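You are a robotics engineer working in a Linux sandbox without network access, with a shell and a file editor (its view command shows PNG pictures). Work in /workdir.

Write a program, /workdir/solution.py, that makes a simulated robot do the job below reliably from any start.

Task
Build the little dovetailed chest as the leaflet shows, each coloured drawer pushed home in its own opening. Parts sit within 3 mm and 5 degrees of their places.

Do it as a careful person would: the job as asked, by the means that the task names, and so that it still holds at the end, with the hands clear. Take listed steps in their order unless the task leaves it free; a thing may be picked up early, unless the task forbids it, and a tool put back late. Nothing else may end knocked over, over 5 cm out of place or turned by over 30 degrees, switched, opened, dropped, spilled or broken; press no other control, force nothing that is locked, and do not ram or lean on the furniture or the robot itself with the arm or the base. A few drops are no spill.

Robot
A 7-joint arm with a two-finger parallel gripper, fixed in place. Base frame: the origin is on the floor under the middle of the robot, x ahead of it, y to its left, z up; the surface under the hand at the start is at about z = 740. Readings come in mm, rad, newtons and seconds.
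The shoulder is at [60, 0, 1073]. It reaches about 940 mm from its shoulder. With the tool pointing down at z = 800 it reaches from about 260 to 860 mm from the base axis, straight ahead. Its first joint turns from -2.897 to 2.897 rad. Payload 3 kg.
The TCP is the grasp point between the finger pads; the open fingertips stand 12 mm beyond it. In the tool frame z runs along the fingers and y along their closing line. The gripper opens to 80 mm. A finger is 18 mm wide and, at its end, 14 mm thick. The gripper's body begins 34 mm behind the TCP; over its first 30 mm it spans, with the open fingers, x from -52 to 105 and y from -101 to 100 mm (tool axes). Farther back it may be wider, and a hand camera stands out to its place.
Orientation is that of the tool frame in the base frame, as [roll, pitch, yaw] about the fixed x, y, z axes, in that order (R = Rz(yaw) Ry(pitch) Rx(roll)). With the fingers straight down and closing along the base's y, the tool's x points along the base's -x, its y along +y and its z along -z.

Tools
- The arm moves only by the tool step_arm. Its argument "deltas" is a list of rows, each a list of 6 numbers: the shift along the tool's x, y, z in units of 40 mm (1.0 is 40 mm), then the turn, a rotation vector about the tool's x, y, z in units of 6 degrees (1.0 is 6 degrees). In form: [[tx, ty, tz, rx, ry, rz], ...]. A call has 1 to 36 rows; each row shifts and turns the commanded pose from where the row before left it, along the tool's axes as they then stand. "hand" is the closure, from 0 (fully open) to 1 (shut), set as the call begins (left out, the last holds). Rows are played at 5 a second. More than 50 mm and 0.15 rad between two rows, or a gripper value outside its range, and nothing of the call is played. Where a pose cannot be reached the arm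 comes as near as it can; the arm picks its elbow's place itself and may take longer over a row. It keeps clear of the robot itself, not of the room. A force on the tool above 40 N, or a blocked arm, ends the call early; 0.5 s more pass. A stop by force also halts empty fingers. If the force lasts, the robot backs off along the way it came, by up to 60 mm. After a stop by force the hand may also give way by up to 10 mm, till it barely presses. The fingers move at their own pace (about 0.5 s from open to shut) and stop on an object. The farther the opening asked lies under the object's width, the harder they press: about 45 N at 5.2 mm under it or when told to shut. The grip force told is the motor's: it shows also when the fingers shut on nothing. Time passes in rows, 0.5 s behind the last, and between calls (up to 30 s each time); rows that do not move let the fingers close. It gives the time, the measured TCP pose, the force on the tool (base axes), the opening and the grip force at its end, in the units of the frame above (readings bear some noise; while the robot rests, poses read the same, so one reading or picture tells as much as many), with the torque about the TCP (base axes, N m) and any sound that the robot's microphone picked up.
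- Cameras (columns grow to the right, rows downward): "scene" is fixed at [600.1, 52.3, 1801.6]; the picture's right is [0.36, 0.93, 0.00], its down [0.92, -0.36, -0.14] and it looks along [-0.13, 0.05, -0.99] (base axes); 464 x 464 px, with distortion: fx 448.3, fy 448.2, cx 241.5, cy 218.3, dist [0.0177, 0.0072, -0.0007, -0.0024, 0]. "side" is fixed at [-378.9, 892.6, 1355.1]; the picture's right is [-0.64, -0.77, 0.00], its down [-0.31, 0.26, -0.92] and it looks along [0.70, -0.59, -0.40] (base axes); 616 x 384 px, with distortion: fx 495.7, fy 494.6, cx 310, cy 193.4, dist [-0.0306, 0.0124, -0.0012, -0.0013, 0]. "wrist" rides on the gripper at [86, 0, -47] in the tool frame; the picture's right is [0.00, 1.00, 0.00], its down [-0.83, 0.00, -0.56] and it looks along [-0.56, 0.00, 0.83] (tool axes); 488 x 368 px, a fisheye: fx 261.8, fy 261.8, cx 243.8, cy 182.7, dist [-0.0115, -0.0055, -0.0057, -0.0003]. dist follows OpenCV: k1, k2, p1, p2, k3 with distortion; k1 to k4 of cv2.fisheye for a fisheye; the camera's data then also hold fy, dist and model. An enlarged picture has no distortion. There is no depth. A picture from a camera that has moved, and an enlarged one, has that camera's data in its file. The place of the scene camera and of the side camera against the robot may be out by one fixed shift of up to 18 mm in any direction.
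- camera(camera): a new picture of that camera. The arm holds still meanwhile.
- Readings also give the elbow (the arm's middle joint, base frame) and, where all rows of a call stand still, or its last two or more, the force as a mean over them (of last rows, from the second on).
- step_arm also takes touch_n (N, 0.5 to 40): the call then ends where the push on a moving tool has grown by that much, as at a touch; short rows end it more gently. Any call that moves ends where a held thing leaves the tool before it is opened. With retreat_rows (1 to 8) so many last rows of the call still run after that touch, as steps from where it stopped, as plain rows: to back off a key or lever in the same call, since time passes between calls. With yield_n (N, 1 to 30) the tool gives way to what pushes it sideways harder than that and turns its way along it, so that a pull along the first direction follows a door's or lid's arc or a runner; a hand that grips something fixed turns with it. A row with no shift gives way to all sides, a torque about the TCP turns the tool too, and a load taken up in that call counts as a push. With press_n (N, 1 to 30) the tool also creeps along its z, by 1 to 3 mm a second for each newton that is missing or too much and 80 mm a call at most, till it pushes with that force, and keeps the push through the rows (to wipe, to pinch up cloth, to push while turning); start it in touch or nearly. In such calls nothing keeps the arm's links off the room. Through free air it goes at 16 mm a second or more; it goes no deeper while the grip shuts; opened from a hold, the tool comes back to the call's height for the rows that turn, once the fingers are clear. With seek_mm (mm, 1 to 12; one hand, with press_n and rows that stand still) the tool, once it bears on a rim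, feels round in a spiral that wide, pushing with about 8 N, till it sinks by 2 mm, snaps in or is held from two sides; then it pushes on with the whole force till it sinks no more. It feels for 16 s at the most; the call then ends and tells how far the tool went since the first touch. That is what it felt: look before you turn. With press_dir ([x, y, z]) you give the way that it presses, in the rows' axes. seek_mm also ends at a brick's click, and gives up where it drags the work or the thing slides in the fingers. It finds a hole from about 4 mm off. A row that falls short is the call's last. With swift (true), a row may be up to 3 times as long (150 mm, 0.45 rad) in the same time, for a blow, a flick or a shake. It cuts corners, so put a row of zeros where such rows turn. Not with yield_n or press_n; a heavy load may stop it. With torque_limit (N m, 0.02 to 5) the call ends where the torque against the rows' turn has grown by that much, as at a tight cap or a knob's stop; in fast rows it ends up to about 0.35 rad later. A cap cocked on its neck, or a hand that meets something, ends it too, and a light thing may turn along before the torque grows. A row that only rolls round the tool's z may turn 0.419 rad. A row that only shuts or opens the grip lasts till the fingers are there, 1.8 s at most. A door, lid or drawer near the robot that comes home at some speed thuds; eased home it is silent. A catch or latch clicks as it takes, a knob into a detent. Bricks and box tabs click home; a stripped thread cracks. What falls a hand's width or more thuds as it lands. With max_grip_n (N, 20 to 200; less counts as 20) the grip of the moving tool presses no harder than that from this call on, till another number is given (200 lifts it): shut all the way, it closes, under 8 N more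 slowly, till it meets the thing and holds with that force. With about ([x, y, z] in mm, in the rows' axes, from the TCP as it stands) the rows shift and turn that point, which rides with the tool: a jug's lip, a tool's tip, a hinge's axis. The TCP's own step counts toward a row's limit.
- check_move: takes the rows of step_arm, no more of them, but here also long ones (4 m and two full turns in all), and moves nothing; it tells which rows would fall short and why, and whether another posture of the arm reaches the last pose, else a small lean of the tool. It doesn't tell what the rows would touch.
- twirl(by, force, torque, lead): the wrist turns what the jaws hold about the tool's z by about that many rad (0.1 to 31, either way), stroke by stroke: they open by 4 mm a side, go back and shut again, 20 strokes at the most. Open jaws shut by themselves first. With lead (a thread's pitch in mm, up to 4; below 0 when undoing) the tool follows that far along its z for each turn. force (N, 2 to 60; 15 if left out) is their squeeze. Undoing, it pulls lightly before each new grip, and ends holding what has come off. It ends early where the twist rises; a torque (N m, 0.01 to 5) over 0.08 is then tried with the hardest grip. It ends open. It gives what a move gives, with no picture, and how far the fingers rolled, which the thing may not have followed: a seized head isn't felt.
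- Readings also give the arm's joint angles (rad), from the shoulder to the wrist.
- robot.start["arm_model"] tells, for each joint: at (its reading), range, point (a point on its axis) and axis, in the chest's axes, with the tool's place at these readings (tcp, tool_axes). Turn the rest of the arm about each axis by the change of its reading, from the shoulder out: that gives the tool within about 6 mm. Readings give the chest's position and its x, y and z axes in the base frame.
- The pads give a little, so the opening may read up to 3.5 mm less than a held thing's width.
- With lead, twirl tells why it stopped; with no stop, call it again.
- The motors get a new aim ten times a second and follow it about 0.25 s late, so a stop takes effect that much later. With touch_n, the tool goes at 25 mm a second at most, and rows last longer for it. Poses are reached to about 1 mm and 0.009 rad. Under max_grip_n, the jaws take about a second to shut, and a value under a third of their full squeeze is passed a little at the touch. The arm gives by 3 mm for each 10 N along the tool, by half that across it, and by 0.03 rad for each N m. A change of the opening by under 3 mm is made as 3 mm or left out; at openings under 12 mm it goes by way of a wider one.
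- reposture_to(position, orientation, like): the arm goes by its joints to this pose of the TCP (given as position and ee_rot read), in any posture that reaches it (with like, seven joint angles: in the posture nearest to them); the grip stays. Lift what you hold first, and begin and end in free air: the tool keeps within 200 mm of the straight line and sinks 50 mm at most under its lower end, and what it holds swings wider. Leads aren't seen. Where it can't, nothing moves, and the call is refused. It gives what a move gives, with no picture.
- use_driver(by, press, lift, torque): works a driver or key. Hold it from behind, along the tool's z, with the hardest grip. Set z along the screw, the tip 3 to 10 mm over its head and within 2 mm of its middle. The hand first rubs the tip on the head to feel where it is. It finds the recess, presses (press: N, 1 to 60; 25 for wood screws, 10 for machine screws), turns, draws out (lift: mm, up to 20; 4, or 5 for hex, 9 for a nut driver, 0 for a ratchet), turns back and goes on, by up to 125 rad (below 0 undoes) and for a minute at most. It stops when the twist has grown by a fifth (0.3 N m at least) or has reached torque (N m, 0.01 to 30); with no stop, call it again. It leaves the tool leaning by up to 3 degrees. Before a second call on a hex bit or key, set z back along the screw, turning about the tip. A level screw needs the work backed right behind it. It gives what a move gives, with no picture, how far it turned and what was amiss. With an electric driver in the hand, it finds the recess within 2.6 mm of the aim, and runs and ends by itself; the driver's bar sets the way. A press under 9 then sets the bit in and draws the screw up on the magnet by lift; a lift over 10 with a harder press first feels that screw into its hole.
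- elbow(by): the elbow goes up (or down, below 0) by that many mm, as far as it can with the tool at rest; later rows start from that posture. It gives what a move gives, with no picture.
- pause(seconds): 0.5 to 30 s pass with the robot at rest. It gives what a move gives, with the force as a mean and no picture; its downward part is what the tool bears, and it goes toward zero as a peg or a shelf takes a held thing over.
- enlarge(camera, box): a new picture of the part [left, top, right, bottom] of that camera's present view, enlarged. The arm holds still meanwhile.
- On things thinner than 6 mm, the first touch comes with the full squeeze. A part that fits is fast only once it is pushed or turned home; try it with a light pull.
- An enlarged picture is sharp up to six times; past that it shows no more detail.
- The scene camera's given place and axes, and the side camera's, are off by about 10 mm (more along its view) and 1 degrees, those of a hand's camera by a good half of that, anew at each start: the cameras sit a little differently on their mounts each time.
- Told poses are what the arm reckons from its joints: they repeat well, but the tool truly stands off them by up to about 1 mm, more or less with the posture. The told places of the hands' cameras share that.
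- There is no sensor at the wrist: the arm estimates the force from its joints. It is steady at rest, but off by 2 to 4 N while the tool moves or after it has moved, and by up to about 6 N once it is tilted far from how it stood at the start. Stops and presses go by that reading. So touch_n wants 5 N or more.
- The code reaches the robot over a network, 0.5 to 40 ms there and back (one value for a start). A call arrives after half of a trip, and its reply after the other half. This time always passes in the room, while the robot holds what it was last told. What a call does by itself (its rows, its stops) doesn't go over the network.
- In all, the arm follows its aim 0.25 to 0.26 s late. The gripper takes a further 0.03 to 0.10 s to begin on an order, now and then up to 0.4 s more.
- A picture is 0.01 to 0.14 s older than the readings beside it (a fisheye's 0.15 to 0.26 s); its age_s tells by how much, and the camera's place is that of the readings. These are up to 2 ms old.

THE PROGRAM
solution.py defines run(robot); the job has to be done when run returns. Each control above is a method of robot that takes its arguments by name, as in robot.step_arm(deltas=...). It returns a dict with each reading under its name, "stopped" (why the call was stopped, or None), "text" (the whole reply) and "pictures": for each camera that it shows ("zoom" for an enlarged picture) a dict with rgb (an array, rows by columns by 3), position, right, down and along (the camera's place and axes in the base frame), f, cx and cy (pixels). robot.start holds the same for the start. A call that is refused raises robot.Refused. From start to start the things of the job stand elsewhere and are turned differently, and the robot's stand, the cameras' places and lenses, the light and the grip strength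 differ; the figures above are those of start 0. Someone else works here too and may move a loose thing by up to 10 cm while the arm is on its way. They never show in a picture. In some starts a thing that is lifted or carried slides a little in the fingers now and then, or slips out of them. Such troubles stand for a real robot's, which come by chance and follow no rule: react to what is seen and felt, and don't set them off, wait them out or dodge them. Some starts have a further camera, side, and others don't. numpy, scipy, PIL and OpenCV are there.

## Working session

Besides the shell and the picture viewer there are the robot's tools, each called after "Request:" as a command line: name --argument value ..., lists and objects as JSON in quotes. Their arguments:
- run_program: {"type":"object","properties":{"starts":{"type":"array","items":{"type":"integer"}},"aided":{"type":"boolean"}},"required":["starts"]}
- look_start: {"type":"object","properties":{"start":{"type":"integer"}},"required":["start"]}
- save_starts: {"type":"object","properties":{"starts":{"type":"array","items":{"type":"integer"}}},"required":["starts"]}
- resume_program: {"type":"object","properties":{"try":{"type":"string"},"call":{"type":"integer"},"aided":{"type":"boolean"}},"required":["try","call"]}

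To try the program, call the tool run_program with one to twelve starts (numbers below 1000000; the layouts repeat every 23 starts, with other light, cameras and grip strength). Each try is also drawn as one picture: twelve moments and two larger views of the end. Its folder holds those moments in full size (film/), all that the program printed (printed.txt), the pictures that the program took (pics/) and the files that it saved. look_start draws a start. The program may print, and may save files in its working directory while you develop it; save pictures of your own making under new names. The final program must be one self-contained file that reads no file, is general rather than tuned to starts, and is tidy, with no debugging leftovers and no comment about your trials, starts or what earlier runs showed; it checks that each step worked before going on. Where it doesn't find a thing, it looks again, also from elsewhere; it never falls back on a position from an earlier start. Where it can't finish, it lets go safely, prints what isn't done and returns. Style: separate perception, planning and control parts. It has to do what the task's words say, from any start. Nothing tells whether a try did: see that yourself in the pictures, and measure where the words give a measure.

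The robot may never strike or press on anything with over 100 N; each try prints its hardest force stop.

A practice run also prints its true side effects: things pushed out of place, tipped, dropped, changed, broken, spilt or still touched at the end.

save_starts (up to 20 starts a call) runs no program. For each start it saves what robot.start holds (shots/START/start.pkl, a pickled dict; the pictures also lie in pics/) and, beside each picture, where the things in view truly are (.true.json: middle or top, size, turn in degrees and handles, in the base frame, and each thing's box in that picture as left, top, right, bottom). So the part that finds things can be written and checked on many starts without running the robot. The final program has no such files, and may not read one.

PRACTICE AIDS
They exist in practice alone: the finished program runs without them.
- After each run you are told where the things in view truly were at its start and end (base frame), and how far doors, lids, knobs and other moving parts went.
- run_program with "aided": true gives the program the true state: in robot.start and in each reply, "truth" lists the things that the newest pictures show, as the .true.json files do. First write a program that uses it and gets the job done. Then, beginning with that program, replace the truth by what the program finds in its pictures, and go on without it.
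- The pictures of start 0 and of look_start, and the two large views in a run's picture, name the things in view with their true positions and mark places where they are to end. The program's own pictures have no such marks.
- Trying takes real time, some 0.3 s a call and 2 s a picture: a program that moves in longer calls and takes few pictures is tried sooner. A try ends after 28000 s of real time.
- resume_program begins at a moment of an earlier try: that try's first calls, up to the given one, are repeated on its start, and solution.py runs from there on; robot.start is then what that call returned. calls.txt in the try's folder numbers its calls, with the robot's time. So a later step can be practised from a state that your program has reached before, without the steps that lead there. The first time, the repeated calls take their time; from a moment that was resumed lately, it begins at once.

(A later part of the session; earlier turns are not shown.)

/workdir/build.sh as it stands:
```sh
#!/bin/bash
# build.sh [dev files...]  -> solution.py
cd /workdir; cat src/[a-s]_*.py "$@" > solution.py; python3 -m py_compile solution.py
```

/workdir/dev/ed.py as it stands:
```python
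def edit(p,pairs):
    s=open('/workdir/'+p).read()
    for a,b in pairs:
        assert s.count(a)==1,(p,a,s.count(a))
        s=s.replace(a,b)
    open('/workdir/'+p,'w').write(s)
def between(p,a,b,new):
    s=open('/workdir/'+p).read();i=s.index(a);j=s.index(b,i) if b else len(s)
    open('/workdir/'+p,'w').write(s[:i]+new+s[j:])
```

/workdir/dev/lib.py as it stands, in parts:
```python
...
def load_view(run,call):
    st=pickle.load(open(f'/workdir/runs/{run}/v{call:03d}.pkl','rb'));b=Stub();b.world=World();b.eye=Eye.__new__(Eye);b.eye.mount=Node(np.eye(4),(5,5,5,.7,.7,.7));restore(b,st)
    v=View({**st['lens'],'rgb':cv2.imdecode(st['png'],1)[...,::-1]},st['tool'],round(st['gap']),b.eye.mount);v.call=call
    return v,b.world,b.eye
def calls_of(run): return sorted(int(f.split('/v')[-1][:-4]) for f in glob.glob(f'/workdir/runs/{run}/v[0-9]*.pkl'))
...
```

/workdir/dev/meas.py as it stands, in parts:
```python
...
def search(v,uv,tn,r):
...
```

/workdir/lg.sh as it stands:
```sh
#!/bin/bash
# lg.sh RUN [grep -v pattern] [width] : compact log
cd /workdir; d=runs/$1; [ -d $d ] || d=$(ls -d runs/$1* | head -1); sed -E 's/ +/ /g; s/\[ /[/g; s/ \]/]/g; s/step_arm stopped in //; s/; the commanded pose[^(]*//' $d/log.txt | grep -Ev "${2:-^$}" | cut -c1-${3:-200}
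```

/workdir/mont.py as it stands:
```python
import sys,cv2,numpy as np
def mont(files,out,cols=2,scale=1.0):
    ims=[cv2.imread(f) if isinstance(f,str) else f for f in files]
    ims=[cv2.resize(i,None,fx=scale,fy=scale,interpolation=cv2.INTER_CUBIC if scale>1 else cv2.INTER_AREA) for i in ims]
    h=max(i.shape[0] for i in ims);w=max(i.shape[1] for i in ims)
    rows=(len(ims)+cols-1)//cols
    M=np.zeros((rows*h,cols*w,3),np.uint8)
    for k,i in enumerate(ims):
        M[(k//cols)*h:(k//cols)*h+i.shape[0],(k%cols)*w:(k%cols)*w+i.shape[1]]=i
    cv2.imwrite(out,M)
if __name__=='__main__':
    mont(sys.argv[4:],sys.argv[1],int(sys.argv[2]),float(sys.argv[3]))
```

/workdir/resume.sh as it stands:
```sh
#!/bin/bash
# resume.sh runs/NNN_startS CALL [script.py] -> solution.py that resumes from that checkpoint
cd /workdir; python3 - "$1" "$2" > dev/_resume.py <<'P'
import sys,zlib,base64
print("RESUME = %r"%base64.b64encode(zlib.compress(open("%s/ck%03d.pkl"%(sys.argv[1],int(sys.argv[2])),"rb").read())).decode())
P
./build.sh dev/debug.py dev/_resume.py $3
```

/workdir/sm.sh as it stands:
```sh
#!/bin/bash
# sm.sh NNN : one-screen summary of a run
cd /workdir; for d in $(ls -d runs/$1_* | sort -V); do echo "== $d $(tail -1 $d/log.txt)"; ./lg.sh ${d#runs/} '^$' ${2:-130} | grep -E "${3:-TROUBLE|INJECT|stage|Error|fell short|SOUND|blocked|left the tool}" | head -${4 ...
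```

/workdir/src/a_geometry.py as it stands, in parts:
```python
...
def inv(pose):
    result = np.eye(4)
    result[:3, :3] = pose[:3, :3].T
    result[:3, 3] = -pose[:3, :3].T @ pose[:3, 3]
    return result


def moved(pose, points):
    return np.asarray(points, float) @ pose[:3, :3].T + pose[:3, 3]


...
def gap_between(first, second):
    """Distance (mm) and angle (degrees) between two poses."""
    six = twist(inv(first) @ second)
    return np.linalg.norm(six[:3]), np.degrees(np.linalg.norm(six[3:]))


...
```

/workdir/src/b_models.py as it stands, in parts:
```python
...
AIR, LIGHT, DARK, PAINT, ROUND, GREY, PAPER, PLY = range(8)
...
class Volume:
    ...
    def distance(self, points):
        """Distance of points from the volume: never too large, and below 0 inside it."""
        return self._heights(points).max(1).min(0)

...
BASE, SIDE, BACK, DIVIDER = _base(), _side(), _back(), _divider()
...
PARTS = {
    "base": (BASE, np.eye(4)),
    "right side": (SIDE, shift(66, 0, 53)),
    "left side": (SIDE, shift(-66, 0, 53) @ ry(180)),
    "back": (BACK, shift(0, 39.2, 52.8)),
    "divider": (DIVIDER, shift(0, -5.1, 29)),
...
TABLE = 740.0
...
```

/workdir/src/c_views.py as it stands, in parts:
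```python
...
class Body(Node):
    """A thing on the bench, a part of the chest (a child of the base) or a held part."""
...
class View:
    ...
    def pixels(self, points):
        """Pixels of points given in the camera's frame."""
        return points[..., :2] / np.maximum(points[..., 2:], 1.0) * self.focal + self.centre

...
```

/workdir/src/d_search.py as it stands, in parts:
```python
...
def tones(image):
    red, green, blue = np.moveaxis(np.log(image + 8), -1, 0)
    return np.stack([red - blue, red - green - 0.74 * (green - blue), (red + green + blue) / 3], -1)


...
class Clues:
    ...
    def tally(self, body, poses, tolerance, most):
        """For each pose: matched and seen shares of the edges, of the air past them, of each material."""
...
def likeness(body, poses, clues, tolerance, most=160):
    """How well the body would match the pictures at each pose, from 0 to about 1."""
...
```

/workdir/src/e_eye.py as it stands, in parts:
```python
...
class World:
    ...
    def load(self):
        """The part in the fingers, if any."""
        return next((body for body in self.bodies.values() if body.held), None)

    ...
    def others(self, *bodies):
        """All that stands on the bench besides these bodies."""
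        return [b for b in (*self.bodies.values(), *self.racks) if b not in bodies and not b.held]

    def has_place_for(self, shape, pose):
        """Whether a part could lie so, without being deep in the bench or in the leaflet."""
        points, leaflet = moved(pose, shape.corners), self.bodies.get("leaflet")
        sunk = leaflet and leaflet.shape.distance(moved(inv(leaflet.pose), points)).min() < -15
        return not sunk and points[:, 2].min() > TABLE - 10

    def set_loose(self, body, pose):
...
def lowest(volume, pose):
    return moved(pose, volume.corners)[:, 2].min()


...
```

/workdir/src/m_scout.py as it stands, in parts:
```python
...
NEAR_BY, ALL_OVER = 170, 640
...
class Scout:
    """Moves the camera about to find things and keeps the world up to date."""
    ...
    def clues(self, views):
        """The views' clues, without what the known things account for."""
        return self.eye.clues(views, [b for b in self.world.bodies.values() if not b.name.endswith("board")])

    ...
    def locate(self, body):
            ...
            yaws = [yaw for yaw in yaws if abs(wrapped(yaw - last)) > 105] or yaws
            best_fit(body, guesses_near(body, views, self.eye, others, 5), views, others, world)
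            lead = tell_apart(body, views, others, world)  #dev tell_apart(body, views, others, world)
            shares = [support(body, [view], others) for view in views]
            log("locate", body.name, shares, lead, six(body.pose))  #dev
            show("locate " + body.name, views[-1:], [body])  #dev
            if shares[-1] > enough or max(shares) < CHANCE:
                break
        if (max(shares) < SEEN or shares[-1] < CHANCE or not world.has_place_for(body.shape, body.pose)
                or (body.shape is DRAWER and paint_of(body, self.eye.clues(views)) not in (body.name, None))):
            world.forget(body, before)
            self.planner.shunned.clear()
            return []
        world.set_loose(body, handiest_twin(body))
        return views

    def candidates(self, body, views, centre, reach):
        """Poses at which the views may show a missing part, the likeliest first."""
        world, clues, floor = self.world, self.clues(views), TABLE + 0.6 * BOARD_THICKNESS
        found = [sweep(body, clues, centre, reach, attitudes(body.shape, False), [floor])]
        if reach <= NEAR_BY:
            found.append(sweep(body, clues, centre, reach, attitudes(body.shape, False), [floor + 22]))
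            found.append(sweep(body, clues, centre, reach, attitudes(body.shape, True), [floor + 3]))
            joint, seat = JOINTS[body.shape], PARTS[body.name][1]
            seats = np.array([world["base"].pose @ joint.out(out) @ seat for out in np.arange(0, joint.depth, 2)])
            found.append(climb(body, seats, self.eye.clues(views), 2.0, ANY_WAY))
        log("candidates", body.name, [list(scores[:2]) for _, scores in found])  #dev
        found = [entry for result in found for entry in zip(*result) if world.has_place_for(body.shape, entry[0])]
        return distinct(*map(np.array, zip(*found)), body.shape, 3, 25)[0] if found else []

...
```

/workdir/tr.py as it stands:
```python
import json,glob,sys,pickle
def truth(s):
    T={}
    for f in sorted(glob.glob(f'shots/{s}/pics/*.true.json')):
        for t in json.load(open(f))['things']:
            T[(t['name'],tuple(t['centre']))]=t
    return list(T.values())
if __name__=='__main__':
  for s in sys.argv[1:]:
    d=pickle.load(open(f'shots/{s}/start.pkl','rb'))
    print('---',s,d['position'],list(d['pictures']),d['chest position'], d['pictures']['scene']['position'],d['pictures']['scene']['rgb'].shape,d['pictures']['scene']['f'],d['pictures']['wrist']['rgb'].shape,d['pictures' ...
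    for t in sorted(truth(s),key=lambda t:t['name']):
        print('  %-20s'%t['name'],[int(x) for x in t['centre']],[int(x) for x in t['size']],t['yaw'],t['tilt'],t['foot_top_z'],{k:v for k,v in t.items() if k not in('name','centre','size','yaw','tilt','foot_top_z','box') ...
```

```bash
cd /workdir && cat src/d_search.py; cat dev/lib.py
```

```text
# ======================================================================================
# Perception: searching pictures for a shape
# ======================================================================================

# Warmth, redness (both against the bench's wood) and log brightness: means, then spreads.
COLOURS = {
    "bench": ((0.0, 0.0, 5.05), (0.05, 0.018, 0.35)),
    LIGHT: ((-0.11, 0.04, 5.1), (0.09, 0.035, 0.4)),
    "shade": ((0.0, 0.07, 4.6), (0.08, 0.025, 0.3)),
    DARK: ((0.03, 0.15, 4.4), (0.11, 0.04, 0.45)),
    GREY: ((-0.53, 0.0, 4.9), (0.08, 0.03, 0.35)),
    PAPER: ((-0.40, 0.02, 5.4), (0.12, 0.03, 0.15)),
    "red": ((0.35, 0.63, 4.6), (0.25, 0.18, 0.5)),
    "yellow": ((0.40, -0.30, 4.9), (0.35, 0.10, 0.5)),
    "blue": ((-0.88, 0.04, 4.7), (0.17, 0.06, 0.5)),
    "green": ((-0.37, -0.44, 4.7), (0.15, 0.12, 0.5)),
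}


def tones(image):
    red, green, blue = np.moveaxis(np.log(image + 8), -1, 0)
    return np.stack([red - blue, red - green - 0.74 * (green - blue), (red + green + blue) / 3], -1)


def bench_tint(views):
    """Warmth and redness of the bench, the warmest large area in the views."""
    found = np.vstack([tones(view.image[::4, ::4]).reshape(-1, 3)[:, :2] for view in views])
    yellowness = found[:, 0] - found[:, 1]
    tint = np.median(found[yellowness > np.percentile(yellowness, 70)], 0)
    for _ in range(5):
        tint = np.median(found[np.linalg.norm((found - tint) * [1, 2], axis=1) < 0.08], 0)
    return np.r_[tint, 0].astype(np.float32)


@lru_cache(maxsize=4000)
def outlook(shape, eye, most):
    """What of the shape is seen from `eye`: its edges, the air past their ends, and its faces."""
    eye = np.array(eye)
    edges = shape.open_edges(eye, shape.edge_weight > 0.3)
    onward = np.vstack([shape.edge_directions[edges], -shape.edge_directions[edges]])
    past = np.tile(shape.edge_points[edges], (2, 1)) + 18 * onward
    free = np.flatnonzero((shape.distance(past) > 8) & ~shape.hides(past, eye))
    edges, free = spaced(edges, most), spaced(free, most // 4)
    facing = (unit(eye - shape.face_points) * shape.face_normals).sum(1) > 0.2
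    facing &= ~shape.hides(shape.face_points, eye, 0.1)
    faces = {m: shape.face_points[spaced(np.flatnonzero(facing & (shape.face_material == m)), most // 4)]
             for m in set(shape.face_material[facing]) - {ROUND}}
    marks = shape.apparent_edges(edges, eye)[0]
    return [(marks, shape.edge_directions[edges]), (past[free], onward[free])], faces


class Clues:
    """Maps of a view's edges and colours, from fine to coarse."""

    def __init__(self, view, tint):
        self.view = view
        across, down = (cv2.Sobel(view.image, -1, *d, scale=1 / 8) for d in ((1, 0), (0, 1)))
        # Doubling the gradient's angle makes both polarities of an edge count alike.
        field = np.dstack([(across ** 2 - down ** 2).sum(2), 2 * (across * down).sum(2)])
        contrast = np.sqrt(np.linalg.norm(field, axis=2)) / (view.image.mean(2) + 60)
        self.field = unit(field) * np.clip((contrast - 0.012) / 0.035, 0, 1)[..., None]
        seen = tones(view.image) - tint
        odds = {name: (1 + (((seen - mean) / spread) ** 2).sum(2) / 10) ** -6.5 / np.prod(spread) ** 0.5
                for name, (mean, spread) in COLOURS.items()}
        total = sum(odds.values()) + 0.1
        self.colours = {name: (chance / total).astype(np.float32) for name, chance in odds.items()}
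        self.colours[LIGHT] += self.colours["shade"]
        self.colours[PLY] = self.colours[LIGHT] + 0.7 * self.colours["bench"]
        self.colours[DARK] += 0.4 * self.colours["shade"]
        self.cover(())

    def cover(self, bodies):
        """Leave out what the fingers and these bodies fill."""
        view = self.view
        self.open = np.ones(view.image.shape[:2], np.float32)
        volumes = [(view.fingers, view.tool.local)] + [(b.shape, view.pose_of(b)) for b in bodies]
        for volume, pose in volumes:
            for solid in volume.solids:
                points = moved(inv(view.camera) @ pose, solid.wire(20))
                pixels = view.pixels(points[points[:, 2] > 10]).astype(np.int32)
                if len(pixels):
                    cv2.fillConvexPoly(self.open, cv2.convexHull(pixels), 0)
        self.open = cv2.erode(self.open, np.ones((3, 3), np.uint8))
        self.levels = {}

    def level(self, key, level):
        if (key, level) not in self.levels:
            if level:
                maps = cv2.pyrDown(self.level(key, level - 1))
                if key == "edges":
                    maps[..., :2] /= np.maximum(np.linalg.norm(maps[..., :2], axis=2), 0.6)[..., None]
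            else:
                maps = self.field if key == "edges" else self.colours[key]
                maps = np.dstack([maps, np.ones_like(self.open)]) * self.open[..., None]
            self.levels[key, level] = maps.astype(np.float32)
        return self.levels[key, level]

    def project(self, relative, points):
        """Pixel columns and rows of the points, for each pose (in the camera's frame)."""
        homogeneous = np.c_[points, np.ones(len(points))].astype(np.float32).T
        x, y, z = (relative[:, row].astype(np.float32) @ homogeneous for row in range(3))
        scale = np.float32(self.view.focal) / np.maximum(z, 1)
        return x * scale + np.float32(self.view.centre[0]), y * scale + np.float32(self.view.centre[1])

    def sample(self, key, level, u, v):
        return cv2.remap(self.level(key, level), u / 2 ** level, v / 2 ** level, cv2.INTER_LINEAR)

    def line_matches(self, relative, points, directions, level):
        """For each pose and point: how well an edge runs there in that direction, and if it is seen."""
        u, v = self.project(relative, points)
        du, dv = np.subtract(self.project(relative, points + directions), (u, v))
        found = self.sample("edges", level, u, v)
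        match = found[..., 0] * (dv * dv - du * du) - 2 * found[..., 1] * du * dv
        return match / (du * du + dv * dv + 1e-6), found[..., 2]

    def tally(self, body, poses, tolerance, most):
        """For each pose: matched and seen shares of the edges, of the air past them, of each material."""
        view = self.view
        relative = (inv(view.camera) @ poses)[:, :3].astype(np.float32)
        materials = sorted(set(body.shape.face_material) - {ROUND})
        sums = np.zeros((len(poses), 2 + len(materials), 2))
        depth = np.maximum(relative[:, 2, 3], 1)
        outside = abs(view.pixels(relative[:, :, 3]) - view.size / 2) - view.size / 2
        near = np.flatnonzero(outside.max(1) < 0.7 * body.shape.radius * view.focal / depth)
        if not len(near):
            return sums
        distance = np.median(np.maximum(depth[near], 60))
        level = int(np.clip(np.round(np.log2(tolerance * view.focal / distance / 1.4)), 0, 5))
        # Poses that are seen from much the same side share one outlook.
        cell = 0.25 * 1.3 ** np.round(np.log(distance) / np.log(1.3))
        eyes = -np.einsum("nij,ni->nj", relative[near, :, :3], relative[near, :, 3])
        cells = np.round(eyes / cell).astype(int)
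        codes = cells @ [1, 1000, 1000000]
        for code in np.unique(codes):
            group = near[codes == code]
            lines, faces = outlook(body.shape, tuple(cells[np.argmax(codes == code)] * cell), most)
            for row, (points, directions) in enumerate(lines):
                if len(points):
                    sums[group, row] = np.mean(self.line_matches(relative[group], points, directions, level), 2).T
            for material, points in faces.items():
                key = body.name if material == PAINT else material
                found = self.sample(key, level, *self.project(relative[group], points))
                sums[group, 2 + materials.index(material)] = found.mean(1)
        return sums


def likeness(body, poses, clues, tolerance, most=160):
    """How well the body would match the pictures at each pose, from 0 to about 1."""
    batches = np.array_split(poses, 1 + len(poses) // 100000)
    sums = sum(np.concatenate([clue.tally(body, batch, tolerance, most) for batch in batches])
               for clue in clues)
    shares = np.maximum(sums[..., 0], 0) / (sums[..., 1] + 0.15)
    edges = np.maximum(shares[:, 0] - 0.6 * shares[:, 1], 0)
    return edges * (shares[:, 2:] + 0.1).prod(1) ** (0.7 / (shares.shape[1] - 2))


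def jittered(poses, spread, count, random):
    """`count` poses round each given one (itself the first), spread in the parent's axes."""
    noise = random.normal(size=(len(poses), count, 6)) * np.r_[spread[:3], np.radians(spread[3:])]
    noise[:, 0] = 0
    turns = Rotation.from_rotvec(noise[..., 3:].reshape(-1, 3)).as_matrix()
    result = np.repeat(poses, count, axis=0)
    result[:, :3, :3] = turns @ result[:, :3, :3]
    result[:, :3, 3] += noise[..., :3].reshape(-1, 3)
    return result


def distinct(poses, scores, shape, count, apart):
    """The best poses, no two of them nearer than `apart` at every corner."""
    order = np.argsort(-scores)[:40 * count]
    probes = np.c_[np.diag(shape.high), np.ones(3)].T
    marks = (poses[order] @ probes)[:, :3]
    alive, chosen = np.ones(len(order), bool), []
    while alive.any() and len(chosen) < count:
        best = np.argmax(alive)
        chosen.append(order[best])
        for symmetry in shape.symmetries:
            twin = (poses[order[best]] @ symmetry @ probes)[:3]
            alive &= np.linalg.norm(marks - twin, axis=1).max(1) > apart
    return poses[chosen], scores[chosen]


def climb(body, seeds, clues, tolerance, freedom, rounds=5):
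    """Improve the seeds by ever smaller random steps; gives the best few and their likeness."""
    random = np.random.default_rng(0)
    reach = np.r_[1, 1, 1, [np.degrees(1 / body.shape.radius)] * 3] * freedom
    for _ in range(rounds):
        count = int(np.clip(2400 // len(seeds), 40, 400))
        poses = jittered(seeds, 0.6 * tolerance * reach, count, random).reshape(-1, count, 4, 4)
        scores = likeness(body, poses.reshape(-1, 4, 4), clues, tolerance).reshape(-1, count)
        poses = poses[np.arange(len(poses)), scores.argmax(1)]
        seeds, scores = distinct(poses, scores.max(1), body.shape, max(4, len(seeds) // 2), tolerance)
        tolerance *= 0.72
    return seeds, scores


def attitudes(shape, leaning):
    """The ways in which the shape may rest, flat or also leaning, without those that look alike."""
    turns = list(shape.stances)
    if leaning:
        turns += [turn for angle in range(0, 360, 18) for turn in (rx(angle), ry(angle), ry(90) @ rz(angle))]
    kept, lookalikes = [], shape.lookalikes if leaning or shape is SIDE else [np.eye(4)]
    for turn in turns:
        twins = [other @ a @ b for other in kept for a in shape.symmetries for b in lookalikes]
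        if all(turn[2] @ twin[2] < 0.99 for twin in twins):
            kept.append(turn)
    return kept


def sweep(body, clues, centre, reach, stances, floors):
    """Search within `reach` of `centre` for the body, in one of these stances on one of these floors."""
    shape = body.shape
    step = max(6.0, shape.radius / 14)
    axis = np.arange(-reach, reach + 1, step)
    spots = np.stack(np.meshgrid(axis, axis), -1).reshape(-1, 2)
    spots = spots[np.linalg.norm(spots, axis=1) <= reach] + centre[:2]
    key = body.name if body.name in DRAWERS else min(set(shape.face_material), key=lambda m: m != DARK)
    seeds = []
    for stance, floor in itertools.product(stances, floors):
        places = np.c_[spots, np.full(len(spots), floor - moved(stance, shape.corners)[:, 2].min())]
        places = places[colour_near(clues, key, places, 0.8 * shape.radius)]
        halved = any(np.allclose(rz(180) @ stance, stance @ s, atol=1e-6) for s in shape.symmetries)
        yaws = np.arange(0, 180 if halved else 360, np.degrees(1.5 * step / shape.radius))
        poses = np.repeat(np.float32([rz(yaw) @ stance for yaw in yaws]), len(places), axis=0)
        poses[:, :3, 3] = np.tile(places, (len(yaws), 1))
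        if len(poses):
            seeds.append(distinct(poses, likeness(body, poses, clues, step, 56), shape, 60, 2 * step))
    if not seeds:
        return [], []
    seeds, _ = distinct(*map(np.concatenate, zip(*seeds)), shape, 60 + 4 * len(seeds), 2 * step)
    tilt = 1.5 if shape in (DRAWER, SHELF) or len(stances) > 1 else 0.4 * (body.name in PARTS)
    return climb(body, seeds.astype(float), clues, step, np.array([1, 1, 0.5 * (tilt > 0), tilt, tilt, 1]))


def colour_near(clues, key, places, radius):
    """Which places have a patch of this colour within `radius`, in some view."""
    near = np.zeros(len(places), bool)
    for clue in clues:
        points = moved(inv(clue.view.camera), places)
        width = int(np.clip(radius * clue.view.focal / np.median(points[:, 2]) / 2, 1, 100))
        patches = cv2.dilate(clue.level(key, 1)[..., 0], np.ones((2 * width + 1,) * 2, np.uint8))
        u, v = np.round(clue.view.pixels(points) / 2).astype(int).T
        inside = (u >= 0) & (v >= 0) & (u < patches.shape[1]) & (v < patches.shape[0])
        near[inside] |= patches[v[inside], u[inside]] > 0.45
    return near


def likely_grips(load, clue, count=8):
    """Ways in which the held part may have sunk and turned in the fingers, the likeliest first."""
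    view, shape = clue.view, load.shape
    down = unit(-UP @ view.tool.local[:3, :3] * [1, 0, 1])
    across = np.cross(down, [0, 1, 0])
    fine = np.array([frame(sink * down + aside * across) @ ry(turn)
                     for sink in (-1, 0, 1) for aside in (-2, -1, 0, 1, 2) for turn in (-1, 0, 1)])
    poses, scores = [], []
    for sink, turn in itertools.product(range(0, 25, 3), range(-27, 28, 3)):
        poses.append(frame(sink * down) @ fine @ ry(turn) @ load.pose)
        relative = inv(view.mount.local) @ poses[-1]
        eye = inv(relative[len(fine) // 2])[:3, 3]
        chosen = shape.open_edges(eye, shape.few_per_edge)
        marks = shape.apparent_edges(chosen, eye)[0]
        match, seen = clue.line_matches(relative, marks, shape.edge_directions[chosen], 2)
        scores.append((match - 0.35 * seen) @ shape.edge_weight[chosen])
    return distinct(np.concatenate(poses), np.concatenate(scores), shape, count, 2.0)[0] @ inv(load.local)
import glob,sys,pickle,json,time
sys.path.insert(0,'/workdir')
for _f in sorted(glob.glob('/workdir/src/[a-s]_*.py')):
    exec(compile(open(_f).read(),_f,'exec'))
from tr import truth
from mont import mont
np.set_printoptions(precision=2,suppress=True,linewidth=170)
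def start_of(s): return pickle.load(open(f'/workdir/shots/{s}/start.pkl','rb'))
NAMES={'chest base':'base','chest back panel':'back','chest divider':'divider','chest shelf':'shelf','chest top':'top','red brad drawer':'red','yellow brad drawer':'yellow','blue brad drawer':'blue','green brad drawer':'green','chest leaflet':'leaflet'}
def true_bodies(things):
    out={}
    for t in things:
        n=NAMES.get(t['name'],t['name']);P=shift(*t['centre'])@rz(t['yaw'])
        if n=='chest side':
            n='left side' if t['tilt']>90 else 'right side'
            if t['tilt']>90: P=P@rx(180)
        if n=='carcase board': P[2,3]=745.5
        out[n]=Body(n,PARTS[n][0] if n in PARTS else FIXTURES[n],P);out[n].tilt=t['tilt']%180
    return out
def told_mount(pic,tool):
    C=frame(pic['position']);C[:3,:3]=Rotation.from_matrix(np.array([pic['right'],pic['down'],pic['along']]).T).as_matrix()
    return inv(tool)@C
def survey_of(s):
    st,L=pickle.load(open(glob.glob(f'/workdir/runs/01[23]_start{s}/survey.pkl')[0],'rb'))
    m=Node(told_mount(L[0][1],L[0][0]),(5,5,5,.7,.7,.7))
    return st,[View(z,P,80,m) for P,z in L],m
SURVEYS=list(range(18))+[19,21]
def overlay(view,bodies,others=(),k=2):
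    im=cv2.resize(np.clip(view.image,0,255).astype(np.uint8)[...,::-1],None,fx=k,fy=k,interpolation=cv2.INTER_CUBIC)
    for b in bodies:
        P=view.pose_of(b);c=view.open_edges(b.shape,P);c=c[view.shows(moved(P,b.shape.edge_points[c]),[o for o in (*bodies,*others) if o is not b])]
        if not len(c): continue
        pts,px,al=view.lines(b.shape,P,c);o,s,n=view.nearest_edges(px,al,2,np.full(len(c),4.))
        for u,oo,ss in zip(px,o,s): cv2.circle(im,tuple(((u*k+(k-1)/2)*16).astype(int)),10,(0,255,0) if ss>.3 and abs(oo)<1 else (255,0,255),-1,cv2.LINE_AA,4)
    return im
def plan_view(bodies,K,extra=(),k=.6):
    im=np.full((int(1000*k),int(1500*k),3),255,np.uint8)
    px=lambda p:(np.c_[750-p[:,1],1000-p[:,0]]*k).astype(np.int32)
    cv2.circle(im,tuple(px(K.shoulder[None])[0]),8,(0,0,0),-1)
    col={'red':(0,0,255),'yellow':(0,200,255),'blue':(255,0,0),'green':(0,160,0)}
    for b in bodies:
        for so in b.shape.solids: cv2.polylines(im,[cv2.convexHull(px(moved(b.pose,so.corners)))],True,col.get(b.name,(90,90,90)),1)
        cv2.putText(im,b.name[:5],tuple(px(b.pose[None,:3,3])[0]),0,.35,(0,0,0))
    for v,P in extra:
        for so in v.solids: cv2.polylines(im,[cv2.convexHull(px(moved(P,so.corners)))],True,(255,0,255),1)
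    return im
_src=open('/workdir/dev/debug.py').read()
exec(_src[:_src.index('class Counted')]+_src[_src.index('def snapshot'):_src.index('RESUME = None')])
def log(*a): print(*[_fmt(x) for x in a])
def show(*a): pass
class Stub: pass
def load_view(run,call):
    st=pickle.load(open(f'/workdir/runs/{run}/v{call:03d}.pkl','rb'));b=Stub();b.world=World();b.eye=Eye.__new__(Eye);b.eye.mount=Node(np.eye(4),(5,5,5,.7,.7,.7));restore(b,st)
    v=View({**st['lens'],'rgb':cv2.imdecode(st['png'],1)[...,::-1]},st['tool'],round(st['gap']),b.eye.mount);v.call=call
    return v,b.world,b.eye
def calls_of(run): return sorted(int(f.split('/v')[-1][:-4]) for f in glob.glob(f'/workdir/runs/{run}/v[0-9]*.pkl'))
def load_ck(run,call):
    st=pickle.load(open(f'/workdir/runs/{run}/ck{call:03d}.pkl','rb'));b=Stub();b.world=World();b.eye=Eye.__new__(Eye);b.eye.mount=Node(np.eye(4),(5,5,5,.7,.7,.7));restore(b,st)
    b.planner=Planner(Kinematics(st['start'],b.world),b.world);return b
```

```bash
cd /workdir && cat > /tmp/t.py <<'P'
exec(open('dev/lib.py').read())
ims=[]
for c in (181,183,185,205,207,209):
    v,w,e=load_view('033_start20',c)
    ims.append(cv2.resize(np.clip(v.image,0,255).astype(np.uint8)[...,::-1],(460,460)))
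cv2.imwrite('v/a.png',np.vstack([np.hstack(ims[:3]),np.hstack(ims[3:])]))
P
python3 /tmp/t.py
```

```text
(no output)
```

View /workdir/v/a.png

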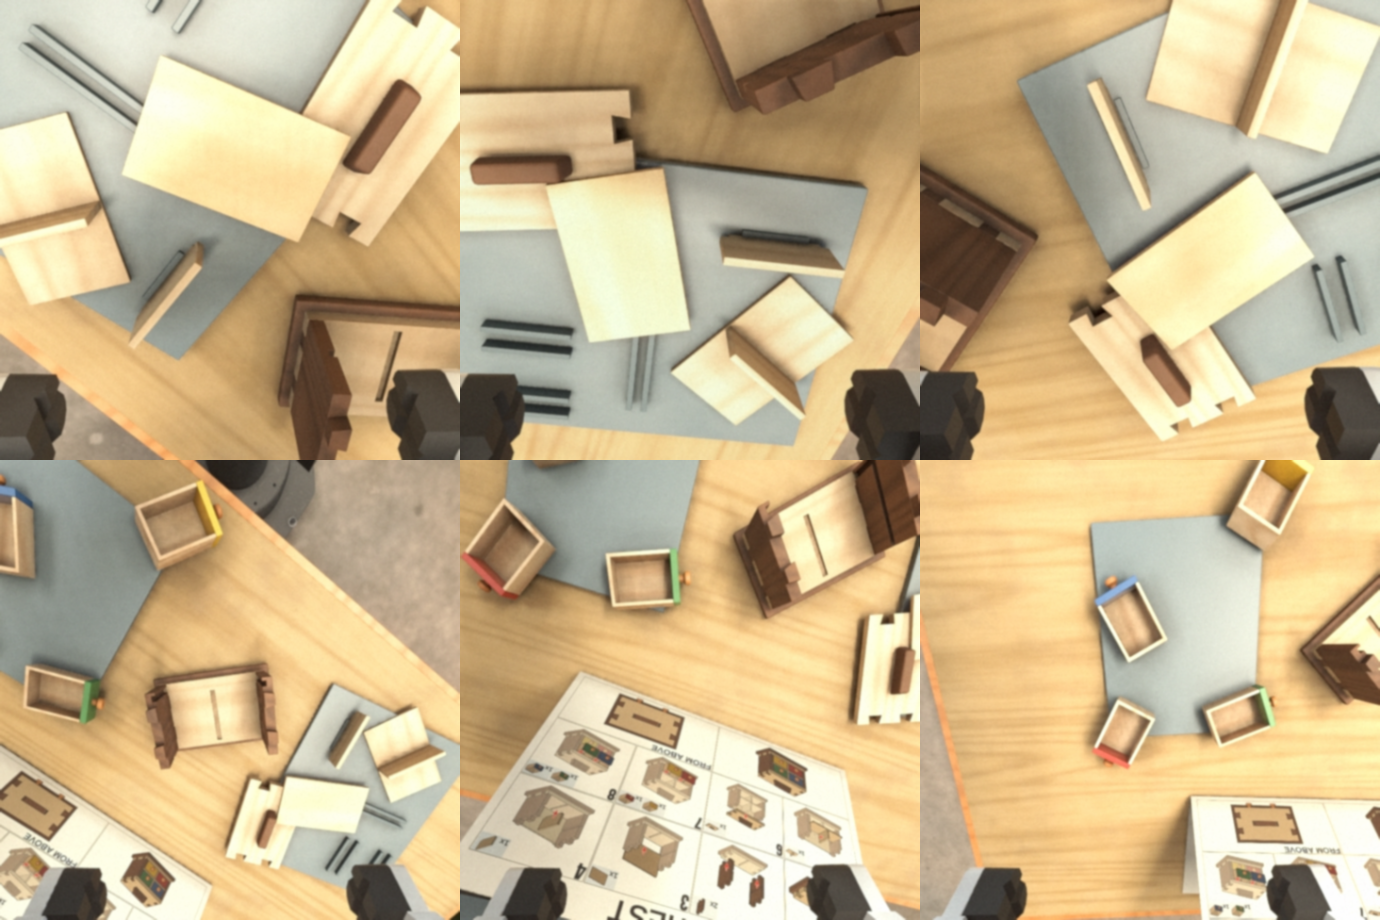

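```bash
cd /workdir && cat > /tmp/t.py <<'P'
exec(open('dev/lib.py').read())
v,w32,e=load_view('032_start20',198);T=w32['back'].pose
for calls in ((181,183,185),(201,203,205,207,209)):
  V=[load_view('033_start20',c) for c in calls];views=[x[0] for x in V];w,e=V[-1][1:]
  print(list(w.bodies))
  cl=e.clues(views,[b for b in w.bodies.values() if not b.name.endswith('board')])
  body=Body('back',BACK,T)
  for tol in (6,3,1.5):
    print(tol,likeness(body,T[None],cl,tol),[c.tally(body,T[None],tol,160)[0].round(2).tolist() for c in cl if c.tally(body,T[None],tol,160).any()])
  for c in cl:
    u=c.view.pixels(moved(inv(c.view.camera)@T,np.array([[0,3,0.],[30,3,10]]))).astype(int)
    for x,y in u:
        if 0<x<c.view.size[0] and 0<y<c.view.size[1]: print(c.view.image[y,x],(tones(c.view.image[y,x])-e.tint),{k:round(float(m[y,x]),2) for k,m in c.colours.items() if m[y,x]>.05})
P
python3 /tmp/t.py
```

```text
['leaflet', 'base', 'top', 'blue', 'yellow', 'red', 'green', 'right side', 'shelf', 'divider', 'carcase board', 'drawer board', 'left side']
6 [0.26] [[[0.61, 0.74], [0.02, 0.69], [0.18, 0.76]], [[0.62, 0.75], [0.06, 0.7], [0.05, 0.78]], [[0.64, 0.83], [0.16, 0.87], [0.1, 0.75]]]
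3 [0.29] [[[0.69, 0.74], [0.02, 0.7], [0.19, 0.76]], [[0.69, 0.75], [0.11, 0.72], [0.05, 0.78]], [[0.73, 0.83], [0.2, 0.87], [0.11, 0.74]]]
1.5 [0.31] [[[0.72, 0.74], [0.02, 0.7], [0.19, 0.76]], [[0.72, 0.75], [0.15, 0.73], [0.06, 0.78]], [[0.77, 0.83], [0.19, 0.87], [0.12, 0.74]]]
[253.37 231.57 167.36] [-0.17 -0.06  5.4 ] {1: 0.37, 6: 0.34, 'yellow': 0.1, 7: 0.39}
[254.99 254.99 221.29] [-0.43 -0.02  5.53] {5: 0.19, 6: 0.79}
[246.13 247.43 199.58] [-0.37 -0.08  5.47] {5: 0.17, 6: 0.47, 'yellow': 0.07, 'green': 0.09}
[246.18 253.74 223.13] [-0.48 -0.04  5.52] {5: 0.38, 6: 0.56}
[253.95 235.73 174.06] [-0.21 -0.06  5.42] {1: 0.28, 6: 0.45, 'yellow': 0.09, 7: 0.29}
[254.33 254.29 212.48] [-0.4  -0.05  5.51] {5: 0.2, 6: 0.72}
['leaflet', 'base', 'top', 'blue', 'yellow', 'red', 'green', 'right side', 'shelf', 'divider', 'carcase board', 'drawer board', 'left side']
6 [0.22] [[[0.68, 0.78], [0.13, 0.7], [0.05, 0.73]], [[0.71, 0.81], [0.04, 0.85], [0.08, 0.75]], [[0.63, 0.73], [0.03, 0.74], [0.03, 0.79]], [[0.07, 0.09], [-0.01, 0.28], [0.01, 0.03]]]
3 [0.25] [[[0.73, 0.78], [0.12, 0.7], [0.05, 0.73]], [[0.75, 0.81], [0.01, 0.85], [0.08, 0.75]], [[0.68, 0.72], [0.06, 0.75], [0.03, 0.79]], [[0.07, 0.09], [-0.03, 0.28], [0.02, 0.04]]]
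1.5 [0.26] [[[0.74, 0.78], [0.11, 0.68], [0.06, 0.73]], [[0.76, 0.81], [0.02, 0.85], [0.08, 0.75]], [[0.67, 0.72], [0.09, 0.75], [0.04, 0.79]], [[0.07, 0.09], [-0.05, 0.28], [0.02, 0.04]]]
[254.75 254.75 217.19] [-0.42 -0.03  5.52] {5: 0.19, 6: 0.76}
[253.96 254.76 240.75] [-0.52  0.04  5.55] {5: 0.17, 6: 0.79}
[254.77 234.87 167.43] [-0.17 -0.08  5.41] {1: 0.24, 6: 0.2, 'yellow': 0.25, 'green': 0.09, 7: 0.25}
[254.88 254.75 196.56] [-0.32 -0.1   5.49] {6: 0.15, 'yellow': 0.24, 'green': 0.25}
[254.55 254.67 209.09] [-0.38 -0.06  5.51] {5: 0.19, 6: 0.65}
[254.47 254.25 233.48] [-0.49  0.02  5.54] {5: 0.16, 6: 0.82}
```

```bash
cd /workdir && cat > dev/t30.py <<'P'
# regression of the near search over all recorded seeks
exec(open('dev/lib.py').read())
import re,os
def log(*a): pass
def cases():
    for d in sorted(glob.glob('runs/0[2-9][0-9]_*')):
        if not os.path.exists(d+'/log.txt') or int(d[5:8])<int(os.environ.get('FROM',24)): continue
        L=open(d+'/log.txt').read().splitlines();run=d[5:];cs=calls_of(run)
        for i,l in enumerate(L):
            m=re.match(r'\[(\d+) \d+s\] candidates (.*?) \(\(',l)
            if not m: continue
            c,name=int(m[1]),m[2];near=l.count('(')>3
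            nxt=next((x for x in L[i:] if re.search(r'\] (hover %s 0\.[6-9]|INJECT)'%name,x)),None)
            if run=='033_start20' and c<215: T=load_view('032_start20',198)[1]['back'].pose
            elif nxt is None or 'INJECT' in nxt: continue
            else:
                w=load_view(run,int(re.match(r'\[(\d+)',nxt)[1]))[1];T=w[name].pose
            k=cs.index(c);yield run,name,cs[k-(2 if near else 4):k+1],near,T
for run,name,calls,near,T in list(cases())[int(sys.argv[1])::2]:
    try: V=[load_view(run,c) for c in calls]
    except Exception as ex: print(run,'x',ex);continue
    views=[x[0] for x in V];w,e=V[-1][1:]
    s=Scout.__new__(Scout);s.world,s.eye=w,e;body=Body(name,PARTS[name][0],np.eye(4))
    if near and w.last_seen.get(name) is None: continue
    centre=np.r_[w.last_seen[name][:2],TABLE+25] if near else np.array([560,200,TABLE])
    t=time.time();C=s.candidates(body,views,centre,NEAR_BY if near else ALL_OVER)
    print(run,calls[-1],name,'near' if near else 'far',round(np.linalg.norm((T[:3,3]-centre)[:2])),'z',round(T[2,3]),[round(gap_between(T,p)[0]) for p in C],round(time.time()-t),flush=True)
P
(python3 dev/t30.py 0 > /tmp/a0.txt 2>&1 & python3 dev/t30.py 1 > /tmp/a1.txt 2>&1; wait); sort /tmp/a0.txt /tmp/a1.txt | tee /tmp/before.txt | tail -40
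```

```text
033_start20 209 back far 313 z 764 [579, 461, 576] 13
```

```bash
cd /workdir && python3 - <<'P'
exec(open('dev/ed.py').read())
edit('dev/t30.py',[("""    if near and w.last_seen.get(name) is None: continue
    centre=np.r_[w.last_seen[name][:2],TABLE+25] if near else np.array([560,200,TABLE])""",
"""    cam=views[-1].camera;ax=cam[:3,:3]@np.r_[(views[-1].size/2-views[-1].centre)/views[-1].focal,1]
    ls=pickle.load(open(f'runs/{run}/v{calls[-1]:03d}.pkl','rb')).get('last_seen',{}).get(name)
    centre=np.r_[ls[:2],TABLE+25] if near and ls is not None else cam[:3,3]+ax*(TABLE+25-cam[2,3])/ax[2] if near else np.array([560,200,TABLE])""")])
P
(python3 dev/t30.py 0 > /tmp/a0.txt 2>&1 & python3 dev/t30.py 1 > /tmp/a1.txt 2>&1; wait); sort /tmp/a0.txt /tmp/a1.txt | tee /tmp/before.txt | tail -50
```

```text
Still running in the background as job /tmp/bash_jobs.1000/1c6abf62b3d9 (pid 6520).
```

```bash
cat /tmp/before.txt | cut -c1-100
```

```text
026_start0 77 right side near 59 z 762 [4, 3, 225] 20
026_start3 178 back near 44 z 760 [2, 208, 199] 42
026_start3 254 back near 39 z 791 [0, 112, 112] 46
026_start3 74 right side near 7 z 803 [1, 1, 13] 26
027_start14 343 yellow near 1 z 769 [0, 1, 215] 20
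027_start14 455 blue near 34 z 769 [1, 2, 11] 24
027_start14 522 blue near 82 z 758 [1, 4, 26] 34
027_start6 377 blue near 1 z 768 [1, 2, 362] 26
028_start17 156 back near 77 z 774 [1, 232, 315] 40
028_start17 200 back near 31 z 799 [10, 143, 135] 48
028_start17 296 yellow near 0 z 769 [1, 0, 275] 17
028_start17 450 yellow near 19 z 768 [2, 1, 255] 16
028_start18 117 left side near 37 z 768 [2, 1, 16] 15
028_start18 148 left side near 26 z 768 [0, 2, 16] 24
028_start18 179 left side near 35 z 768 [1, 2, 14] 21
028_start18 210 left side near 7 z 768 [0, 2, 316] 26
028_start18 241 left side near 57 z 766 [8, 51, 51] 25
028_start18 311 left side near 30 z 758 [1, 1, 11] 21
028_start19 148 back near 15 z 805 [2, 156, 26] 43
028_start19 218 divider near 0 z 772 [2, 3, 11] 30
028_start19 318 top near 19 z 769 [1, 13, 232] 58
028_start19 438 yellow near 45 z 757 [1, 2, 26] 18
028_start19 504 blue near 44 z 785 [1, 1, 18] 38
028_start19 514 green near 3 z 769 [2, 1, 229] 13
028_start20 120 left side near 5 z 801 [1, 1, 8] 32
028_start20 185 back near 53 z 764 [3, 176, 256] 44
028_start20 231 back near 52 z 757 [0, 210] 48
030_start18 103 left side near 22 z 746 [0, 3, 128] 22
030_start18 166 left side near 5 z 746 [2, 2, 125] 28
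030_start18 192 left side near 10 z 746 [2, 1, 133] 28
031_start18 148 left side near 26 z 768 [1, 2, 317] 19
031_start18 158 divider near 1 z 771 [1, 1, 306] 28
031_start18 187 left side near 59 z 764 [5, 12, 14] 19
032_start20 185 back near 53 z 764 [179, 3, 209] 42
032_start20 284 left side near 8 z 805 [1, 2, 7] 37
032_start20 294 top near 9 z 767 [8, 224] 70
032_start20 303 left side near 0 z 805 [2, 2, 6] 36
032_start20 364 right side near 8 z 805 [2, 3, 5] 28
032_start20 375 top near 9 z 767 [0, 197] 72
032_start20 489 divider near 0 z 771 [8, 8, 10] 26
032_start20 807 green near 66 z 768 [1, 1, 278] 13
033_start20 185 back near 53 z 764 [160, 179, 208] 51
033_start20 209 back far 313 z 764 [579, 461, 576] 13
```

```bash
cd /workdir && python3 - <<'P'
exec(open('dev/ed.py').read())
edit('src/d_search.py',[("""        self.colours[LIGHT] += self.colours["shade"]
""","""        # Pale wood that faces the light is burnt out, and its colour is lost.
        burnt = (view.image[..., 0] > 243) & (view.image[..., 1] > 225) & (view.image[..., 2] > 140)
        self.colours[LIGHT] = np.maximum(self.colours[LIGHT] + self.colours["shade"], np.float32(0.8) * burnt)
""")])
edit('src/e_eye.py',[("""    def has_place_for(self, shape, pose):
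        \"\"\"Whether a part could lie so, without being deep in the bench or in the leaflet.\"\"\"
        points, leaflet = moved(pose, shape.corners), self.bodies.get("leaflet")
        sunk = leaflet and leaflet.shape.distance(moved(inv(leaflet.pose), points)).min() < -15
        return not sunk and points[:, 2].min() > TABLE - 10
""","""    def has_place_for(self, body, pose):
        \"\"\"Whether a part could lie so, without being deep in the bench, the leaflet or another part.\"\"\"
        points = moved(pose, body.shape.face_points[::5])
        for other in self.others(body):
            depths = -other.shape.distance(moved(inv(other.pose), points))
            if (depths > 15).any() or (other.name in PARTS and (depths > 1.5).mean() > 0.15):
                return False
        return lowest(body.shape, pose) > TABLE - 10
""")])
edit('src/m_scout.py',[("world.has_place_for(body.shape, body.pose)","world.has_place_for(body, body.pose)"),("world.has_place_for(body.shape, entry[0])","world.has_place_for(body, entry[0])")])
edit('dev/t30.py',[("in list(cases())[","in [c for c in cases() if re.search(sys.argv[2],c[1])][")])
P
(python3 dev/t30.py 0 'back|top|divider' > /tmp/a0.txt 2>&1 & python3 dev/t30.py 1 'back|top|divider' > /tmp/a1.txt 2>&1; wait); sort /tmp/a0.txt /tmp/a1.txt | cut -c1-100
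```

```text
026_start3 178 back near 44 z 760 [2, 208, 199] 42
026_start3 254 back near 39 z 791 [0, 112, 112] 41
028_start17 156 back near 77 z 774 [1, 232, 315] 55
028_start17 200 back near 31 z 799 [10, 135, 115] 56
028_start19 148 back near 15 z 805 [2, 156, 26] 42
028_start19 218 divider near 0 z 772 [2, 3, 11] 33
028_start19 318 top near 19 z 769 [1, 232] 67
028_start20 185 back near 53 z 764 [1, 177, 256] 46
028_start20 231 back near 52 z 757 [0, 210] 40
031_start18 158 divider near 1 z 771 [2, 1, 14] 33
032_start20 185 back near 53 z 764 [3, 255] 47
032_start20 294 top near 9 z 767 [9, 15, 224] 55
032_start20 375 top near 9 z 767 [0, 197] 34
032_start20 489 divider near 0 z 771 [1, 2, 13] 31
033_start20 185 back near 53 z 764 [1, 255] 18
033_start20 209 back far 313 z 764 [12, 456, 579] 18
```

```bash
cd /workdir && ./resume.sh runs/028_start20 171 && echo ok
```

```text
ok
```

Request:
resume_program --try "028_start20" --call 171

```text
start 20: the program ran to its end; ended at 1076 s after 435 calls; force stops 0; side effects: none; picture: runs/034_start20/film.png
truly, at the start (base frame, mm): chest base middle [484.0, 292.0, 753.0], turned 163.0 degrees; chest side middle [550.0, 666.0, 803.0], turned 101.0 degrees; chest side middle [563.0, 603.0, 803.0], turned -79.0 degrees; chest back panel middle [470.0, 600.0, 791.0], turned -79.0 degrees; chest divider middle [407.0, 465.0, 772.0], turned -79.0 degrees; chest shelf middle [379.0, 560.0, 772.0], turned 63.0 degrees; chest top middle [589.0, 461.0, 768.0], turned -160.0 degrees; red brad drawer middle [607.0, -55.0, 769.0], turned 60.0 degrees; yellow brad drawer middle [326.0, 135.0, 766.0], turned -120.0 degrees; blue brad drawer middle [450.0, -35.0, 769.0], turned -63.0 degrees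; green brad drawer middle [581.0, 116.0, 769.0], turned -160.0 degrees; carcase board middle [480.0, 556.0, 751.0], turned -79.0 degrees
truly, at the end (base frame, mm): chest base middle [484.0, 290.0, 753.0], turned 133.0 degrees; chest side middle [529.0, 242.0, 806.0], turned -47.0 degrees; chest side middle [439.0, 338.0, 806.0], turned 133.0 degrees; chest back panel middle [456.0, 263.0, 806.0], turned 133.0 degrees; chest divider middle [488.0, 294.0, 782.0], turned -47.0 degrees; chest shelf middle [487.0, 294.0, 824.0], turned 133.0 degrees; chest top middle [484.0, 290.0, 864.0], turned -47.0 degrees; red brad drawer middle [514.0, 275.0, 784.0], turned 133.0 degrees; yellow brad drawer middle [471.0, 321.0, 784.0], turned 133.0 degrees; blue brad drawer middle [513.0, 276.0, 827.0], turned 133.0 degrees; green brad drawer middle [471.0, 321.0, 827.0], turned 133.0 degrees; carcase board middle [480.0, 556.0, 751.0], turned -79.0 degrees; chest leaflet middle [826.0, 249.0, 873.0], turned -94.0 degrees; drawer board middle [477.0, 31.0, 745.0], turned -89.0 degrees
```

```bash
cd /workdir && ./sm.sh 034 150 'TROUBLE|INJECT|stage|Error|fell short|SOUND|blocked|left the tool|locate back|inspect (back|.* side)' 24
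```

```text
== runs/034_start20 [606 1076s] cpu 156.62
[187 383s] locate back (0.93) inf [507.86 508.14 764.33 53.42 88.82 87.71]
[189 388s] locate back (0.94 0.78) inf [507.7 508.11 764.19 53.4 88.73 87.63]
[191 391s] locate back (0.84) inf [507.62 507.95 764.47 53.65 88.95 87.73]
[193 398s] locate back (0.83 0.73) inf [507.82 507.88 764.48 53.54 88.89 87.65]
[193 398s] stage back 79.60 [-45. 13.18 -0.] 38.10 [575.92 289.5 800.39 -21.52 -91.6 -51.7]
[211 447s] locate back (0.74) inf [575.27 289.36 799.84 -21.26 -91.57 -51.]
[213 454s] locate back (0.69 0.89) inf [575.34 289.4 800.01 -21.45 -91.39 -50.82]
[213 454s] stage back 6 [-48. 0. 25.] 48.39 [666.03 349.36 779.8 0. 0. -76.45]
[229 483s] locate back (0.72) inf [666.04 350.08 778.11 0.11 0.07 -76.4]
[261 518s] inspect back [0.2 -0.01 0.82 0.18 -0. 0.53]
[352 635s] STOPPED row 3: the held thing left the tool(-0.40 -0.40 0.90)
[352 635s] TROUBLE the part has slipped out of the fingers
[447 815s] fell short False (214.24 2.30) [-0.56 -0.86 0.82 2.51 0.46 1.6 -0.45]
[451 821s] stage yellow 56 [0. -23. 11.] 39.29 [607.02 377.68 758. 0. 0. 133.05]
```

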